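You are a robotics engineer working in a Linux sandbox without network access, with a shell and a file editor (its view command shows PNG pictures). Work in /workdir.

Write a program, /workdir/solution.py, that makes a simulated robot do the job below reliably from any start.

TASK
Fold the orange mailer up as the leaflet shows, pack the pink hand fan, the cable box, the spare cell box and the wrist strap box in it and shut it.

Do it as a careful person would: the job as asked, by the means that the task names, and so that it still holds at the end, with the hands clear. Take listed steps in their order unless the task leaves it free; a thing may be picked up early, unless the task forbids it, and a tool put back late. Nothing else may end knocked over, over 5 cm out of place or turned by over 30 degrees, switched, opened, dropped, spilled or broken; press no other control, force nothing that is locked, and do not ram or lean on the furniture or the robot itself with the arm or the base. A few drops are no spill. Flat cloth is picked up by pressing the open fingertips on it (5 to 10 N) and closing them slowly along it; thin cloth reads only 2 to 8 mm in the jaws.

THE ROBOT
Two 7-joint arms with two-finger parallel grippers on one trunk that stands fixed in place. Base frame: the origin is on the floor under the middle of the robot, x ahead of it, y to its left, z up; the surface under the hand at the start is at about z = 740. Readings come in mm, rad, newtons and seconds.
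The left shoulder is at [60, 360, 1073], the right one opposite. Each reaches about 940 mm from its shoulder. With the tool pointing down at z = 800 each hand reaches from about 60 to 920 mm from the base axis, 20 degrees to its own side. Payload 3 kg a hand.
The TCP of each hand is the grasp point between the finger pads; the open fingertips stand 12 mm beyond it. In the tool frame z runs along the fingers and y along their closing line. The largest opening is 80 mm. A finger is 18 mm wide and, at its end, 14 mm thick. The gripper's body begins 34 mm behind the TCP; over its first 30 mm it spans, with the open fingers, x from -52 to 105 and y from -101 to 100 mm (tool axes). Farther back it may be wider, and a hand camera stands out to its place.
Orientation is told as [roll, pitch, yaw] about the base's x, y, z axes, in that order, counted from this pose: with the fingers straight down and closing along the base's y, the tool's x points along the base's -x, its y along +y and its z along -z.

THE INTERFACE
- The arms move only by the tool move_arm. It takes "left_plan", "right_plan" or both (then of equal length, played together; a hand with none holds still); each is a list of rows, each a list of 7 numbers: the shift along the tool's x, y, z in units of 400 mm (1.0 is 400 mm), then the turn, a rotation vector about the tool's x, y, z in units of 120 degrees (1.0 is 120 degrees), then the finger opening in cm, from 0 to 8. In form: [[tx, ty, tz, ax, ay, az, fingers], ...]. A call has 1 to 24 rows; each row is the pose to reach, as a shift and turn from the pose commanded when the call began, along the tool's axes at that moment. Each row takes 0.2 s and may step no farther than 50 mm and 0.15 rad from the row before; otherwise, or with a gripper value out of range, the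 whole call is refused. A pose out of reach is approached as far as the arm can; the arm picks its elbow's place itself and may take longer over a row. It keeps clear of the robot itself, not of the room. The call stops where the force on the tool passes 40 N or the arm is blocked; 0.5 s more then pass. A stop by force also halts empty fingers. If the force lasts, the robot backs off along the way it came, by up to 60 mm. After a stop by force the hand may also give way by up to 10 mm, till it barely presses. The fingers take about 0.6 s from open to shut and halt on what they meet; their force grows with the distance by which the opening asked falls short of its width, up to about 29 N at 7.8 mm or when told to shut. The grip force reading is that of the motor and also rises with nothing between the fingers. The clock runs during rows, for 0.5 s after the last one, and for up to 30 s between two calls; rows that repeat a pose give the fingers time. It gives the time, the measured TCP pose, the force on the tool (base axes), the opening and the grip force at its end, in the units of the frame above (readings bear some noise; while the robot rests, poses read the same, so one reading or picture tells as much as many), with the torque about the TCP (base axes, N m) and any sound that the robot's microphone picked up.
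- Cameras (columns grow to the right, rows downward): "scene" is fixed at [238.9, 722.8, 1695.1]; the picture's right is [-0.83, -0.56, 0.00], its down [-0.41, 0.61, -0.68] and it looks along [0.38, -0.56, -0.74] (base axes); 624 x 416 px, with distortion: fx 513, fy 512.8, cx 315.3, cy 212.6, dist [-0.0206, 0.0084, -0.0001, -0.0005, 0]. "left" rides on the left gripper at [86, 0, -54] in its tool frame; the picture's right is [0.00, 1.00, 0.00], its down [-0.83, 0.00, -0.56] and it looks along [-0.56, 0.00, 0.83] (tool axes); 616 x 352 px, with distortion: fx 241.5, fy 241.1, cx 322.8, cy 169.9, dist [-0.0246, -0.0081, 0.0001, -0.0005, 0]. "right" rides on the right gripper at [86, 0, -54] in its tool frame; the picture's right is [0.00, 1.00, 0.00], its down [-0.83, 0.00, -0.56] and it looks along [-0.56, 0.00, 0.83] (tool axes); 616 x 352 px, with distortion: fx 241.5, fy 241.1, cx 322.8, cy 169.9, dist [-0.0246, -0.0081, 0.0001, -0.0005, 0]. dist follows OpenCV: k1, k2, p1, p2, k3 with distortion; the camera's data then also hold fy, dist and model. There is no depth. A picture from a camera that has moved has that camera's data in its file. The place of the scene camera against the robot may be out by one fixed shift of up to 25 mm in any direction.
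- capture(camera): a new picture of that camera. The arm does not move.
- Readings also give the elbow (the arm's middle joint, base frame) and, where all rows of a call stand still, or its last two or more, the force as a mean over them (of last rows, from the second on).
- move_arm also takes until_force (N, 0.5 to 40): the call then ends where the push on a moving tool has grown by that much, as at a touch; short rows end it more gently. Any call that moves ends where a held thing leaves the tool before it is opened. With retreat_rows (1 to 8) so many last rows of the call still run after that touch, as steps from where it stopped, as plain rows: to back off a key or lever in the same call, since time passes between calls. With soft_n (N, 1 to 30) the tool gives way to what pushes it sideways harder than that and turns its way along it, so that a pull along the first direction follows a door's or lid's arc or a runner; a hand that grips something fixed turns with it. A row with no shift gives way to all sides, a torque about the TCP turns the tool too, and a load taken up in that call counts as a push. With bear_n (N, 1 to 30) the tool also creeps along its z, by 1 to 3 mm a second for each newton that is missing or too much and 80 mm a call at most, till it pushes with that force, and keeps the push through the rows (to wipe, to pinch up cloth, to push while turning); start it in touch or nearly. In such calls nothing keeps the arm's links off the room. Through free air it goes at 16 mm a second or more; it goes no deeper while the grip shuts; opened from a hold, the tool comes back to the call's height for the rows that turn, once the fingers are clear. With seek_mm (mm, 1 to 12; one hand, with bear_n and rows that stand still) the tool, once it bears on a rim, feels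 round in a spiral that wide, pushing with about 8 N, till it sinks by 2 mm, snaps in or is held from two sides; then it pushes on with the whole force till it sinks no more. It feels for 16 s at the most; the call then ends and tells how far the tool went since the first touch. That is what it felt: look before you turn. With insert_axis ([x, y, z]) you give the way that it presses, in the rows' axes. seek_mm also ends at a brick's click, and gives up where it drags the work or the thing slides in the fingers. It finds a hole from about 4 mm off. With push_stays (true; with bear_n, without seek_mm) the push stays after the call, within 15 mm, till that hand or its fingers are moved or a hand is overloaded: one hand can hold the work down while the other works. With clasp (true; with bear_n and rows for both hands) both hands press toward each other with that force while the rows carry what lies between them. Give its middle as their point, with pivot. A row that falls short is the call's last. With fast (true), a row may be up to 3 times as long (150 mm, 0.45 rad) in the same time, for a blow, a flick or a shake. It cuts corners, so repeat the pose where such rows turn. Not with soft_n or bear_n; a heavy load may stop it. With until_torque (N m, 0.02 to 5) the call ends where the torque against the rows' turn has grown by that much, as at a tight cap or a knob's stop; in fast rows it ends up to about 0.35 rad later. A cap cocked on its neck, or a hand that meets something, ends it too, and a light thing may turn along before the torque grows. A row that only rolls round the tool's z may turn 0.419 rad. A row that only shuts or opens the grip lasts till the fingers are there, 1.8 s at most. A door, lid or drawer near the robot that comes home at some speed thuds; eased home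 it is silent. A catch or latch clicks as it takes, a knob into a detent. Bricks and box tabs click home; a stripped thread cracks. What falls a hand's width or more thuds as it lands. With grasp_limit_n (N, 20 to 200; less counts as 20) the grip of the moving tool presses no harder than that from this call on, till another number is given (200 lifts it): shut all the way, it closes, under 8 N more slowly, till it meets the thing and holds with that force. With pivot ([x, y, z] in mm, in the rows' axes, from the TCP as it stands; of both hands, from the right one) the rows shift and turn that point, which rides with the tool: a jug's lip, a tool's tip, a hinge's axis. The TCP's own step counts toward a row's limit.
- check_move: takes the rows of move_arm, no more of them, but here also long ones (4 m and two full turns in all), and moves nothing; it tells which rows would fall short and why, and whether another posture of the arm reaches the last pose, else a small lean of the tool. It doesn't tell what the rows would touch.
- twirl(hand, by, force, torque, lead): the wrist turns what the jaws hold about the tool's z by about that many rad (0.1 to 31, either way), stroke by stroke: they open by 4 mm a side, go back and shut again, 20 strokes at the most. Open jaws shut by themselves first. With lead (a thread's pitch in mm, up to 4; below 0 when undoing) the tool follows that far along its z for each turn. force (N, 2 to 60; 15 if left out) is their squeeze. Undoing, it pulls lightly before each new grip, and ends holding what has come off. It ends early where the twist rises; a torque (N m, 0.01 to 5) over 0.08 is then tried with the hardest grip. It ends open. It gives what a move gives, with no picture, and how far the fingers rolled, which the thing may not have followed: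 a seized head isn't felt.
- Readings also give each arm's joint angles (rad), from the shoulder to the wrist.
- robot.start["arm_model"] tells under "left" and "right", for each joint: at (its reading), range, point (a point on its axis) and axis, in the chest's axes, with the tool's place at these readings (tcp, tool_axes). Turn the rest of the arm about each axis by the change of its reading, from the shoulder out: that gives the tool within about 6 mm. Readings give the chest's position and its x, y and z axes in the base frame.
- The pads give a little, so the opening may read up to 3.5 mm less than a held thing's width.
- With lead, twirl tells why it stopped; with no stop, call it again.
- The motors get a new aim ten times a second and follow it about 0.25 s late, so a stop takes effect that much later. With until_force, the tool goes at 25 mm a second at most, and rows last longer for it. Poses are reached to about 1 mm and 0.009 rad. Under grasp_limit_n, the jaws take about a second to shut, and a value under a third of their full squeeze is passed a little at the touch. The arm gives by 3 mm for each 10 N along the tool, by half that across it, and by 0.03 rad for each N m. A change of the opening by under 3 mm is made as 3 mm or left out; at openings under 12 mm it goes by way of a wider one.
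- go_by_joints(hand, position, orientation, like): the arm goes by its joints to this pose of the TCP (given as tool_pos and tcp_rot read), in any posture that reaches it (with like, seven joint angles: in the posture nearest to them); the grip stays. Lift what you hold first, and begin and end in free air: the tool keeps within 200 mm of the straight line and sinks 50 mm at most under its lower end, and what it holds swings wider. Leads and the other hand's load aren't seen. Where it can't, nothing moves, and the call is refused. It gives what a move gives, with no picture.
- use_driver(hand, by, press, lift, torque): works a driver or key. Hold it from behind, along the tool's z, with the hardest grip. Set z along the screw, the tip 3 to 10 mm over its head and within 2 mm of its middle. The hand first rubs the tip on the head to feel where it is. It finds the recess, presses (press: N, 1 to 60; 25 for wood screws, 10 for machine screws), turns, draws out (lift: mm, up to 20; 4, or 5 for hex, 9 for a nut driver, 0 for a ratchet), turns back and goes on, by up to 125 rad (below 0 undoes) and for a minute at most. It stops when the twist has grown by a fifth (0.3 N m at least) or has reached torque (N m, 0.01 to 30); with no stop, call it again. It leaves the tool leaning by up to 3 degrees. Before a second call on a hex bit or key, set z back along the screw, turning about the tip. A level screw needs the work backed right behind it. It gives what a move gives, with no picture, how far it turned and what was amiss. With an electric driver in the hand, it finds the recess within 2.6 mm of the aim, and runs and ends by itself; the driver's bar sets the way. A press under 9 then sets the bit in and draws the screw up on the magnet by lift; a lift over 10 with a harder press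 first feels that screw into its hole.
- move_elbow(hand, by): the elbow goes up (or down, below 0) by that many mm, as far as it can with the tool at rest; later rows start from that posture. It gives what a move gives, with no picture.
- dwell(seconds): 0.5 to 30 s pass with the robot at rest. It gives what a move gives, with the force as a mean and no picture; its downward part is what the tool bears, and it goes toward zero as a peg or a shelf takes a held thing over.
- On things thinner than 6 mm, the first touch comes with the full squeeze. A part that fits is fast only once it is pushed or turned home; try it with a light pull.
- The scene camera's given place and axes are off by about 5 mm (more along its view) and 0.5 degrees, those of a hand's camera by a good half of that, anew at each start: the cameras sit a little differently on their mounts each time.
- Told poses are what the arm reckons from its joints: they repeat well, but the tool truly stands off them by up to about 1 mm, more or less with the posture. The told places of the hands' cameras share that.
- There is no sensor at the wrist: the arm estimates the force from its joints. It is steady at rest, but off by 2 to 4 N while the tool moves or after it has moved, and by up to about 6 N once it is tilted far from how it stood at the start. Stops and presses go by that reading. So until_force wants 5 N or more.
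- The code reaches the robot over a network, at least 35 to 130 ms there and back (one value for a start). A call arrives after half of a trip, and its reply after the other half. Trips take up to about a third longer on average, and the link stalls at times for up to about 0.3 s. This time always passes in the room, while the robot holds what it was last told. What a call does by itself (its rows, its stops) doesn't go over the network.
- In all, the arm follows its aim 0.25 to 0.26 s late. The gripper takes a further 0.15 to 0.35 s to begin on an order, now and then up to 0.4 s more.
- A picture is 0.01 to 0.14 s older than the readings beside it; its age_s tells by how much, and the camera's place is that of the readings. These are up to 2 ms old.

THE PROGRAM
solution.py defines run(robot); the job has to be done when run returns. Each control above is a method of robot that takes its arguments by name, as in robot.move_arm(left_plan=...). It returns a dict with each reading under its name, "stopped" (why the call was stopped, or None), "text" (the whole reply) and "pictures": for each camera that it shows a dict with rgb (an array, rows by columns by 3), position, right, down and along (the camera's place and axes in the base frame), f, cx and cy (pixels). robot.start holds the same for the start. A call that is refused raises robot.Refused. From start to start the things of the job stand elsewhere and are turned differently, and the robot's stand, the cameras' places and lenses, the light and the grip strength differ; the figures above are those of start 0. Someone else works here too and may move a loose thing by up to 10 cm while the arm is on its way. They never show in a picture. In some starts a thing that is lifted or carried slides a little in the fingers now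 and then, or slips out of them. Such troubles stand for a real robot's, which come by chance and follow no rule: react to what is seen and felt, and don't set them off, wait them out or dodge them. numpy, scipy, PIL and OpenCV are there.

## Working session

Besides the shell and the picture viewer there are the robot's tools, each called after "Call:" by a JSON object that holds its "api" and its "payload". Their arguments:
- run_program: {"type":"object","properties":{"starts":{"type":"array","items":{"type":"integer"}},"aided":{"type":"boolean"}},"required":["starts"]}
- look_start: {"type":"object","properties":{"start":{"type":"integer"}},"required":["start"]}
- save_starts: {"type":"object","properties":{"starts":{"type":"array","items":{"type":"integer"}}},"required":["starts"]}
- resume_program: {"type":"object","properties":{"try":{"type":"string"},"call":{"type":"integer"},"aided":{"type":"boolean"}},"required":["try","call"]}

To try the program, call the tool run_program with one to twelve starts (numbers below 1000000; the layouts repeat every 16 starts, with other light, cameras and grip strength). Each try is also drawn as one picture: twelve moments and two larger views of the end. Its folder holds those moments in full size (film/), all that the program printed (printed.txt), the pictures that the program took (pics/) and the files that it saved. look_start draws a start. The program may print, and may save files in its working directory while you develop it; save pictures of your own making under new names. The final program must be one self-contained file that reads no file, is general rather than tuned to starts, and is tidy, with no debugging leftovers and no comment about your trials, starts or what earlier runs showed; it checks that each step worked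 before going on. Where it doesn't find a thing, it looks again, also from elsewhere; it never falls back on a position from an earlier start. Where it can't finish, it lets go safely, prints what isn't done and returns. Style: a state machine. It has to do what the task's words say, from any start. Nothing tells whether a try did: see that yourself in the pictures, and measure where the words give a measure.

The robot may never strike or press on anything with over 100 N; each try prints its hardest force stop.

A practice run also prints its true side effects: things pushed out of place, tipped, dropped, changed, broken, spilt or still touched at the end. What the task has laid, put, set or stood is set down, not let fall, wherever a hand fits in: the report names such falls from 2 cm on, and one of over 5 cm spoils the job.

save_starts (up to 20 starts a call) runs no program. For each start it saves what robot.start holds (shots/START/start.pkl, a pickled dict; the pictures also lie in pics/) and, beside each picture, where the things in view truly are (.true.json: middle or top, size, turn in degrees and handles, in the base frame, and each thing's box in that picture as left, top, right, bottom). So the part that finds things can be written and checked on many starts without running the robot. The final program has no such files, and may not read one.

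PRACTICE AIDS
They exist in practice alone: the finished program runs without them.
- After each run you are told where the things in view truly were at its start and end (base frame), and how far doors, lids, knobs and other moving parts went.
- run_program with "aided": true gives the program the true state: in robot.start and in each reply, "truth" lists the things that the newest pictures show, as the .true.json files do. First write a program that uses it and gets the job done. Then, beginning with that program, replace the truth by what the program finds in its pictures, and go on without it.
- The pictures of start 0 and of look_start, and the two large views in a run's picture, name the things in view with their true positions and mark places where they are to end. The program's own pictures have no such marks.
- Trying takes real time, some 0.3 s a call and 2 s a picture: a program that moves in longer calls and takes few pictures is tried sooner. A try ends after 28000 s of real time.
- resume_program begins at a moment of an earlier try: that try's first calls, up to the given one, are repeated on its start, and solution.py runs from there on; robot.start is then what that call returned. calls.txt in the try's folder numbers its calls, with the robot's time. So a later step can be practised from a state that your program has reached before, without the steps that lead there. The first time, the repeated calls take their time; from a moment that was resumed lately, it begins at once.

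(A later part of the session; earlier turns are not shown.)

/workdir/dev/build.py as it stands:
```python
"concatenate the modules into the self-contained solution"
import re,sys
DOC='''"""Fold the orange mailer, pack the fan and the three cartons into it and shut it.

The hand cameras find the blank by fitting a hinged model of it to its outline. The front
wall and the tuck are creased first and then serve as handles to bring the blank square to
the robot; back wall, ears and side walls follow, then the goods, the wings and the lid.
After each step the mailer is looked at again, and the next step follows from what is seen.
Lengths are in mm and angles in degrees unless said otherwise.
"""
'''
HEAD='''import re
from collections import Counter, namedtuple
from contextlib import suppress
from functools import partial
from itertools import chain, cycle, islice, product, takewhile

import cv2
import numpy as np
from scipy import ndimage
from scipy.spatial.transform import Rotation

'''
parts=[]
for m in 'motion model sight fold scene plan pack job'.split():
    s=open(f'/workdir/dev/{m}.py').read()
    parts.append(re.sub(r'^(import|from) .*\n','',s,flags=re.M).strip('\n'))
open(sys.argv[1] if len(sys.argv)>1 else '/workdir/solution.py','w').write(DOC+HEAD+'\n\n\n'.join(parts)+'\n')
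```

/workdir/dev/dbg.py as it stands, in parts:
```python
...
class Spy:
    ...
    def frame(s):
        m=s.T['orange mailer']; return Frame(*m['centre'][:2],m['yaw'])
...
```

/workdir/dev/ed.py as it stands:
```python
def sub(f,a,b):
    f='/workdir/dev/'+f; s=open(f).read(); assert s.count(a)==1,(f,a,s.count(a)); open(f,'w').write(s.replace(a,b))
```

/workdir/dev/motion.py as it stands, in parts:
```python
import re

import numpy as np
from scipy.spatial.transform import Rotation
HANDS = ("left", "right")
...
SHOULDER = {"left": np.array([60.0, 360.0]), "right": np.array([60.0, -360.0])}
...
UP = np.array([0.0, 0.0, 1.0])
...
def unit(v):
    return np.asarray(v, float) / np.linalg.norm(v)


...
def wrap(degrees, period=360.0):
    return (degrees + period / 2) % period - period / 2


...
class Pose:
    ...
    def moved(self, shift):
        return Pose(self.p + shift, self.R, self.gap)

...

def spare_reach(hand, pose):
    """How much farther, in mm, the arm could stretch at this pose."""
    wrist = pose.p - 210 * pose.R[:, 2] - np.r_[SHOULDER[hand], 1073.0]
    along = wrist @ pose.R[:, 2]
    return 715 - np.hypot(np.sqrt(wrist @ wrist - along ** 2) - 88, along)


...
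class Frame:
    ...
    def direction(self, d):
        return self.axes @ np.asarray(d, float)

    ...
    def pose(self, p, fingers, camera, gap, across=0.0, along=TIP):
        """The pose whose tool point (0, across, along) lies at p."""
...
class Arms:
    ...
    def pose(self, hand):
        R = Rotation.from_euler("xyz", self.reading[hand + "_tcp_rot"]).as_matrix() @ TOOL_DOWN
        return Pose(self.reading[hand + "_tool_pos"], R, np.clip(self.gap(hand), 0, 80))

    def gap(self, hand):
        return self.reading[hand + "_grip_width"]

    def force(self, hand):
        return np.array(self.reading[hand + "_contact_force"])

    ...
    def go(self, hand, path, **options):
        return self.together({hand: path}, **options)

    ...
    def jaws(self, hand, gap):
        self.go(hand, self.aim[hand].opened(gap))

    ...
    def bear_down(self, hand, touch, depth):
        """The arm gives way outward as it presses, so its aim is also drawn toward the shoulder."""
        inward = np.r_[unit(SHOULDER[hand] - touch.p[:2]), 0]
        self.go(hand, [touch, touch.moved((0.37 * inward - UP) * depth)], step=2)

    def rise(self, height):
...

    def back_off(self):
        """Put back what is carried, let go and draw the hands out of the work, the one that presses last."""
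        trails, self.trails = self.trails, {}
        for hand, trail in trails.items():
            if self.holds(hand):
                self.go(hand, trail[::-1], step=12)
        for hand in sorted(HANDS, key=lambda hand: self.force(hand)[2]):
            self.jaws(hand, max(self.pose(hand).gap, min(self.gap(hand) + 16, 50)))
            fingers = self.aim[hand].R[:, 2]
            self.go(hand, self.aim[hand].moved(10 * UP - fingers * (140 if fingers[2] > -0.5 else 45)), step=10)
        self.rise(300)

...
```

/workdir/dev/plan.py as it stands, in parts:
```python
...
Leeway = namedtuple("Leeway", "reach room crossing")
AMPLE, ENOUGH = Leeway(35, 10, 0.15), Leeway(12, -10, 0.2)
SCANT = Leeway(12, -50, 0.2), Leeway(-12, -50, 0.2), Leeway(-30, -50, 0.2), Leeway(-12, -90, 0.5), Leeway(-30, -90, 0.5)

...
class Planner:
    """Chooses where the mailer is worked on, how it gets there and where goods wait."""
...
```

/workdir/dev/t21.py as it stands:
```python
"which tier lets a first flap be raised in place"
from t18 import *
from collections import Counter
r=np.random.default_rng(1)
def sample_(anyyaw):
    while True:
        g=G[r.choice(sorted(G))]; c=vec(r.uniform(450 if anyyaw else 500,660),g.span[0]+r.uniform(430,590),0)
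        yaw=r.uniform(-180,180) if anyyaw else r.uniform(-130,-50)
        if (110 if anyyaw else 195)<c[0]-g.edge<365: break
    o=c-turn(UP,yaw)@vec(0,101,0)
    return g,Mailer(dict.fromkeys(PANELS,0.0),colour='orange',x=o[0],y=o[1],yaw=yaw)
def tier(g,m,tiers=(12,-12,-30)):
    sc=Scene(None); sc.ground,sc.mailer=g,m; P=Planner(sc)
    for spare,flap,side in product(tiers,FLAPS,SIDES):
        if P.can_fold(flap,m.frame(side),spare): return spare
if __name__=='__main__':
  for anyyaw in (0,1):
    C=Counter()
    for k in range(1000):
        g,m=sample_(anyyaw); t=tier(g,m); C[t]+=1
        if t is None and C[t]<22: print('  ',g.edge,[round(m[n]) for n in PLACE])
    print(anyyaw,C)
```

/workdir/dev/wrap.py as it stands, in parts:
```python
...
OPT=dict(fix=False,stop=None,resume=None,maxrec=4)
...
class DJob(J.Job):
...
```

```bash
cd /workdir/dev; python - <<'EOF'
from ed import sub
sub('motion.py','import re\n','import re\nfrom contextlib import suppress\n')
sub('motion.py','''        inward = np.r_[unit(SHOULDER[hand] - touch.p[:2]), 0]
        self.go(hand, [touch, touch.moved((0.37 * inward - UP) * depth)], step=2)
''','''        self.go(hand, [touch, touch.moved((0.37 * toward_shoulder(hand, touch) - UP) * depth)], step=2)
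''')
sub('motion.py','''def spare_reach(hand, pose):''','''def toward_shoulder(hand, pose):
    return np.r_[unit(SHOULDER[hand] - pose.p[:2]), 0]


def spare_reach(hand, pose):''')
sub('motion.py','''    def back_off(self):''','''    def draw_out(self, hand):
        """Open and pull back along the fingers; tells whether that went. A hand whose way is barred edges aside."""
        self.jaws(hand, max(self.pose(hand).gap, min(self.gap(hand) + 16, 50)))
        fingers = self.aim[hand].R[:, 2]
        with suppress(OutOfReach):
            self.go(hand, self.aim[hand].moved(10 * UP - fingers * (140 if fingers[2] > -0.5 else 45)), step=10)
            return True
        with suppress(OutOfReach):
            self.go(hand, self.aim[hand].moved(3 * UP + 20 * toward_shoulder(hand, self.aim[hand])), step=10)
        return False

    def back_off(self):''')
sub('motion.py','''        for hand in sorted(HANDS, key=lambda hand: self.force(hand)[2]):
            self.jaws(hand, max(self.pose(hand).gap, min(self.gap(hand) + 16, 50)))
            fingers = self.aim[hand].R[:, 2]
            self.go(hand, self.aim[hand].moved(10 * UP - fingers * (140 if fingers[2] > -0.5 else 45)), step=10)
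''','''        at_work = sorted(HANDS, key=lambda hand: self.force(hand)[2])
        for _ in range(3):
            at_work = [hand for hand in at_work if not self.draw_out(hand)]
''')
EOF
cat > ../solution.py <<'EOF'
import sys
sys.path.insert(0,'/workdir/dev')
from wrap import run,OPT
import plan,wrap
_c=plan.Planner.can_fold
plan.Planner.can_fold=lambda s,flap,frame,l: frame.side*frame.direction(flap.inward)[1]<-0.2 and _c(s,flap,frame,l) if not wrap.DJob.me.tries else _c(s,flap,frame,l)
OPT.update(stop='move_mailer',maxrec=6)
EOF
```

```text
(no output)
```

Call:
{"api": "run_program", "payload": {"starts": [13,6], "aided": true}}

```text
start 13: the program ran to its end; ended at 91 s after 47 calls; force stops 0; side effects: none; picture: runs/086_start13/film.png
truly, at the start (base frame, mm): orange mailer middle [695.0, -172.0, 741.0], turned 66.0 degrees; pink hand fan middle [522.0, 263.0, 765.0], turned -37.0 degrees; orange mailer inside top [692.0, -170.0, 743.0], turned 66.0 degrees; cable box middle [438.0, -464.0, 750.0], turned -165.0 degrees; spare cell box middle [740.0, -499.0, 752.0], turned -100.0 degrees; wrist strap box middle [646.0, -516.0, 749.0], turned 93.0 degrees; orange mailer right lid wing middle [553.0, 33.0, 741.0], turned to 0.0 degrees (shut 90.0, open 0.0); orange mailer right back ear middle [656.0, 0.0, 741.0], turned to 0.0 degrees (shut 90.0, open 0.0); orange mailer left inner wall middle [602.0, -385.0, 741.0], turned to 0.0 degrees (shut 90.0, open 0.0); orange mailer lid middle [502.0, -87.0, 741.0], turned to 0.0 degrees (shut 90.0, open 0.0); orange mailer back wall middle [598.0, -129.0, 741.0], turned to -0.0 degrees (shut 90.0, open 0.0); orange mailer left wall top middle [618.0, -348.0, 741.0], turned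 to 0.0 degrees (shut 90.0, open 0.0); orange mailer left back ear middle [542.0, -259.0, 741.0], turned to 0.0 degrees (shut 90.0, open 0.0); orange mailer tuck flap middle [409.0, -46.0, 741.0], turned to -0.0 degrees (shut 90.0, open 0.0); orange mailer right outer wall middle [756.0, -34.0, 741.0], turned to 0.0 degrees (shut 90.0, open 0.0); orange mailer right wall top middle [772.0, 4.0, 741.0], turned to 0.0 degrees (shut 90.0, open 0.0)
truly, at the end (base frame, mm): orange mailer middle [696.0, -172.0, 741.0], turned 66.0 degrees; pink hand fan middle [522.0, 263.0, 765.0], turned -37.0 degrees; orange mailer inside top [692.0, -171.0, 743.0], turned 66.0 degrees; cable box middle [438.0, -464.0, 750.0], turned -165.0 degrees; spare cell box middle [740.0, -499.0, 752.0], turned -100.0 degrees; wrist strap box middle [646.0, -516.0, 749.0], turned 93.0 degrees; orange mailer left inner wall middle [603.0, -385.0, 742.0], turned to -0.0 degrees (shut 90.0, open 0.0); orange mailer left wall top middle [619.0, -348.0, 742.0], turned to -0.0 degrees (shut 90.0, open 0.0); orange mailer left outer wall middle [636.0, -311.0, 742.0], turned to 0.0 degrees (shut 90.0, open 0.0); orange mailer left front ear middle [736.0, -344.0, 742.0], turned to 0.0 degrees (shut 90.0, open 0.0); orange mailer left back ear middle [543.0, -260.0, 742.0], turned to 0.0 degrees (shut 90.0, open 0.0); orange mailer right lid wing middle [553.0, 32.0, 742.0], turned to 0.0 degrees (shut 90.0, open 0.0); orange mailer right back ear middle [656.0, -1.0, 742.0], turned to 0.0 degrees (shut 90.0, open 0.0); orange mailer right inner wall middle [789.0, 41.0, 742.0], turned to -0.0 degrees (shut 90.0, open 0.0); orange mailer left lid wing middle [449.0, -207.0, 742.0], turned to 0.0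 degrees (shut 90.0, open 0.0); orange mailer right wall top middle [773.0, 4.0, 742.0], turned to -0.0 degrees (shut 90.0, open 0.0)
truly, parts that move: orange mailer right lid wing turns from 90 (shut) to 0 (open) degrees: 0 at the start, 0 to 0 on the way, 0 at the end; orange mailer right back ear turns from 90 (shut) to 0 (open) degrees: 0 at the start, 0 to 0 on the way, 0 at the end; orange mailer left inner wall turns from 90 (shut) to 0 (open) degrees: 0 at the start, 0 to 0 on the way, -0 at the end; orange mailer lid turns from 90 (shut) to 0 (open) degrees: 0 at the start, 0 to 0 on the way, -0 at the end; orange mailer back wall turns from 90 (shut) to 0 (open) degrees: -0 at the start, -0 to -0 on the way, 0 at the end; orange mailer left wall top turns from 90 (shut) to 0 (open) degrees: 0 at the start, 0 to 0 on the way, -0 at the end; orange mailer left back ear turns from 90 (shut) to 0 (open) degrees: 0 at the start, 0 to 0 on the way, 0 at the end; orange mailer tuck flap turns from 90 (shut) to 0 (open) degrees: -0 at the start, -0 to 122 on the way, 68.7 at the end
FAIL raise_flap(tuck) row 15 was out of reach

start 6: the program ran to its end; ended at 102 s after 54 calls; force stops 0; side effects: none; picture: runs/086_start6/film.png
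truly, at the start (base frame, mm): orange mailer middle [535.0, -44.0, 741.0], turned -117.0 degrees; pink hand fan middle [511.0, 290.0, 765.0], turned -20.0 degrees; orange mailer inside top [539.0, -46.0, 743.0], turned -117.0 degrees; cable box middle [484.0, -512.0, 750.0], turned 135.0 degrees; spare cell box middle [584.0, -453.0, 752.0], turned 48.0 degrees; wrist strap box middle [388.0, -394.0, 749.0], turned -59.0 degrees; orange mailer right inner wall middle [430.0, -251.0, 741.0], turned to 0.0 degrees (shut 90.0, open 0.0); orange mailer right wall top middle [448.0, -215.0, 741.0], turned to 0.0 degrees (shut 90.0, open 0.0); orange mailer right outer wall middle [467.0, -179.0, 741.0], turned to -0.0 degrees (shut 90.0, open 0.0); orange mailer right back ear middle [565.0, -217.0, 741.0], turned to 0.0 degrees (shut 90.0, open 0.0); orange mailer right front ear middle [377.0, -122.0, 741.0], turned to -0.0 degrees (shut 90.0, open 0.0); orange mailer front wall middle [440.0, 4.0, 741.0], turned to 0.0 degrees (shut 90.0, open 0.0); orange mailer right lid wing middle [666.0, -256.0, 741.0], turned to 0.0 degrees (shut 90.0, open 0.0); orange mailer left front ear middle [505.0, 130.0, 741.0], turned to -0.0 degrees (shut 90.0, open 0.0); orange mailer left outer wall middle [603.0, 91.0, 741.0], turned to 0.0 degrees (shut 90.0, open 0.0); orange mailer back wall middle [630.0, -92.0, 741.0], turned to -0.0 degrees (shut 90.0, open 0.0)
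truly, at the end (base frame, mm): orange mailer middle [564.0, -58.0, 742.0], turned -116.0 degrees; pink hand fan middle [511.0, 290.0, 765.0], turned -20.0 degrees; orange mailer inside top [568.0, -60.0, 743.0], turned -116.0 degrees; cable box middle [484.0, -512.0, 750.0], turned 135.0 degrees; spare cell box middle [584.0, -453.0, 752.0], turned 48.0 degrees; wrist strap box middle [388.0, -394.0, 749.0], turned -59.0 degrees; orange mailer left front ear middle [557.0, 102.0, 777.0], turned to -9.0 degrees (shut 90.0, open 0.0); orange mailer left inner wall middle [666.0, 150.0, 742.0], turned to -0.0 degrees (shut 90.0, open 0.0); orange mailer right back ear middle [597.0, -231.0, 742.0], turned to 0.0 degrees (shut 90.0, open 0.0); orange mailer left wall top middle [648.0, 114.0, 742.0], turned to -0.0 degrees (shut 90.0, open 0.0); orange mailer right lid wing middle [698.0, -269.0, 742.0], turned to 0.0 degrees (shut 90.0, open 0.0); orange mailer right inner wall middle [462.0, -267.0, 742.0], turned to -0.0 degrees (shut 90.0, open 0.0); orange mailer right wall top middle [480.0, -231.0, 742.0], turned to -0.0 degrees (shut 90.0, open 0.0); orange mailer left outer wall middle [631.0, 77.0, 742.0], turned to 0.0 degrees (shut 90.0, open 0.0); orange mailer right outer wall middle [498.0, -194.0, 742.0], turned to 0.0 degrees (shut 90.0, open 0.0); orange mailer right front ear middle [433.0, -151.0, 777.0], turned to -9.0 degrees (shut 90.0, open 0.0)
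truly, parts that move: orange mailer right inner wall turns from 90 (shut) to 0 (open) degrees: 0 at the start, 0 to 0 on the way, -0 at the end; orange mailer right wall top turns from 90 (shut) to 0 (open) degrees: 0 at the start, 0 to 0 on the way, -0 at the end; orange mailer right outer wall turns from 90 (shut) to 0 (open) degrees: -0 at the start, -0 to 0.5 on the way, 0 at the end; orange mailer right back ear turns from 90 (shut) to 0 (open) degrees: 0 at the start, 0 to 0 on the way, 0 at the end; orange mailer right front ear turns from 90 (shut) to 0 (open) degrees: -0 at the start, -21.1 to -0 on the way, -9 at the end; orange mailer front wall turns from 90 (shut) to 0 (open) degrees: 0 at the start, 0 to 144.2 on the way, 85.7 at the end; orange mailer right lid wing turns from 90 (shut) to 0 (open) degrees: 0 at the start, 0 to 0 on the way, 0 at the end; orange mailer left front ear turns from 90 (shut) to 0 (open) degrees: -0 at the start, -21.1 to -0 on the way, -9 at the end
FAIL raise_flap(front) row 16 was out of reach
```

```bash
cd /workdir; cp dev/old/solution_082.py solution.py; for r in 13 6; do echo == $r; sed -n '/FAIL/,$p' runs/086_start$r/log.txt | cut -c1-220 | head -42; done
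```

```text
== 13
## FAIL raise_flap(tuck): row 15 was out of reach
## 16 recover t=35
17  r[-3.7,349.4,136.5]F[-1,0,-1]g50 
18  r[-4.1,349.8,188.2]F[-2,1,-1]g50  rJ3=-1.71 rsw-17 !right hand out of reach,approached as far as the arm can: row 6 (row 6: the arm would meet the other arm; short by 3.0 mm and 0.0 rad)
19  l[-12.7,188.6,129.7]F[2,1,-1]g80  lsw40
20  l[-13.1,172.1,182.9]F[1,-1,-2]g80  lsw40
21  l[-11.9,172.1,300.2]F[2,0,-1]g80 r[-4.2,350.3,297.0]F[0,-1,-1]g50  rJ3=-1.98 lsw45 rsw-39
22  l[295.2,234.8,271.9]F[1,0,0]g80 r[-257.6,-12.9,268.1]F[-1,1,-1]g80  rJ3=-2.31
23  r[-259.4,-11.3,271.7]F[-2,1,1]g80 
24  l[294.9,235.2,271.7]F[1,1,1]g80 
25  l[294.9,235.2,271.5]F[1,1,1]g80 r[-259.3,-11.4,271.7]F[-1,0,1]g80 
26  l[294.9,235.2,271.6]F[0,1,1]g80 r[-259.3,-11.4,271.7]F[-1,0,2]g80 
  seen 695,-170,67 agree 0.99 err -0.2,1.7,0.6 tuck=0/nan
## 28 raise_flap(tuck) t=56
29  l[-14.5,366.9,52.4]F[0,0,1]g50 r[3.3,192.3,45.1]F[-1,1,0]g80 
31  r[3.4,192.1,23.6]F[0,2,2]g80  rsw12
32  r[2.8,192.5,16.9]F[-2,4,29]g80  rsw13
33  r[2.8,192.5,16.9]F[0,2,24]g80  rsw13
34  l[-13.5,367.6,17.9]F[1,1,0]g50 
35  l[-13.9,367.3,12.2]F[1,1,5]g50 
36  l[-14.1,358.8,13.1]F[1,1,0]g50 
37  l[-13.8,357.3,13.1]F[1,6,3]g50 
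38  l[-14.0,356.9,12.9]F[2,14,6]g50 
39  l[-15.4,356.6,15.9]F[-1,14,-2]g50 M[696,-172,741]66t0 tuck=6
40  l[-13.1,262.3,59.4]F[0,1,1]g50 tuck=122 lsw-12
41  l[-13.3,261.9,59.0]F[2,0,2]g50 r[2.7,192.4,17.0]F[0,0,22]g80  lsw-12 rsw12
42  l[-13.6,329.9,57.7]F[0,2,0]g50 tuck=69
43  l[-13.1,329.6,130.0]F[0,1,0]g50 r[-0.4,195.6,130.2]F[-1,0,-2]g80 
44  l[295.1,236.1,271.7]F[0,0,2]g80 r[-260.0,-10.6,271.8]F[-1,3,-2]g80 
45  l[294.8,236.5,271.1]F[0,0,2]g80 r[-259.6,-10.3,271.4]F[-1,2,-2]g80 
  seen 696,-171,67 agree 0.99 err -0.4,1.1,0.7 tuck=68/nan
## 47 move_mailer(tuck) t=90
== 6
## FAIL raise_flap(front): row 16 was out of reach
## 26 recover t=50
27  r[11.2,-89.4,73.5]F[2,-5,0]g50 
28  r[11.2,-89.4,73.5]F[2,-5,0]g50  !right hand out of reach,approached as far as the arm can: row 1 (row 1: the arm would meet the other arm; short by 9.0 mm and 0.0 rad)
29  r[29.6,-95.6,76.2]F[-1,-4,-4]g50 F=79
30  l[-12.9,49.6,17.3]F[0,3,20]g80  lsw14
31  l[-12.7,30.5,58.6]F[1,1,0]g80 M[564,-58,746]-116t3 B=2 F=51 lid=1 lsw14
32  r[28.0,-125.8,76.2]F[2,-1,-1]g50 
33  r[28.9,-140.2,129.5]F[0,1,-1]g50 M[564,-58,741]-116t0 B=0 F=44 lid=-0
34  l[-12.7,30.6,299.9]F[1,1,1]g80 r[27.6,-140.7,300.2]F[2,1,-1]g50  REACH14 lsw13
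35  l[-281.2,-146.8,271.9]F[0,-1,-1]g80 r[265.3,119.6,272.3]F[4,0,-1]g80  rsw13
36  r[263.6,119.5,271.7]F[4,-1,0]g80 
37  l[-282.1,-146.8,271.7]F[-1,1,0]g80 r[262.7,118.9,271.5]F[5,-2,1]g80 
38  r[262.8,118.9,271.5]F[5,-2,1]g80 
39  l[-282.0,-146.9,271.7]F[0,1,0]g80 r[262.8,118.9,271.5]F[5,-2,1]g80 
  seen 563,-57,-116 agree 0.94 err -1.2,0.8,-0.2 F=67/nan
## 41 raise_flap(front) t=70
42  l[-12.0,-126.8,104.3]F[0,1,1]g50 r[4.2,45.5,45.0]F[4,0,-3]g80 
44  r[4.1,44.7,23.5]F[4,-2,-1]g80 
45  r[3.7,44.6,17.0]F[1,-2,19]g80 
46  l[-12.9,-127.6,65.0]F[0,-1,3]g50 
47  l[-12.2,-31.4,47.6]F[-1,-8,10]g50 F=143 Lfe=-14 Rfe=-14 lsw-14
48  l[-12.2,-30.2,46.1]F[0,-5,8]g50 r[3.8,44.7,17.0]F[1,-1,19]g80 F=144 Lfe=-21 Rfe=-21 lsw-14
49  l[-11.9,-125.9,63.2]F[1,2,-1]g50 F=86 Lfe=-9 Rfe=-9
50  l[-12.7,-125.5,129.9]F[1,0,0]g50 r[7.8,42.1,130.5]F[4,0,1]g80 
51  l[-281.7,-116.5,271.8]F[0,0,0]g80 r[263.6,149.1,271.8]F[3,-1,-1]g80 
52  l[-281.7,-116.2,271.7]F[0,1,0]g80 r[263.5,149.2,271.8]F[3,-1,-2]g80 
  seen 564,-58,-116 agree 0.97 err 0.2,-0.1,-0.2 F=87/nan
## 54 move_mailer(front) t=102
```

```bash
cd /workdir/dev; python - <<'EOF'
from ed import sub
sub('plan.py','Leeway(-12, -90, 0.5), Leeway(-30, -90, 0.5)','Leeway(-12, -90, 0.37), Leeway(-55, -90, 0.37)')
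sub('t21.py','tiers=(12,-12,-30)','tiers=(ENOUGH,*SCANT)')
EOF
OMP_NUM_THREADS=1 python t21.py 2>/dev/null | cut -c1-400; cd ..; python dev/build.py; python -m pyflakes solution.py 2>&1 | head; python -c "import solution"; awk 'length>135' solution.py; cp solution.py dev/old/solution_087.py
```

```text
0 Counter({Leeway(reach=12, room=-10, crossing=0.2): 877, Leeway(reach=-12, room=-50, crossing=0.2): 70, Leeway(reach=-30, room=-50, crossing=0.2): 25, Leeway(reach=12, room=-50, crossing=0.2): 16, Leeway(reach=-12, room=-90, crossing=0.37): 10, Leeway(reach=-55, room=-90, crossing=0.37): 2})
1 Counter({Leeway(reach=12, room=-10, crossing=0.2): 905, Leeway(reach=-12, room=-50, crossing=0.2): 45, Leeway(reach=12, room=-50, crossing=0.2): 24, Leeway(reach=-30, room=-50, crossing=0.2): 12, Leeway(reach=-12, room=-90, crossing=0.37): 12, Leeway(reach=-55, room=-90, crossing=0.37): 2})
python3.13: No module named pyflakes
```

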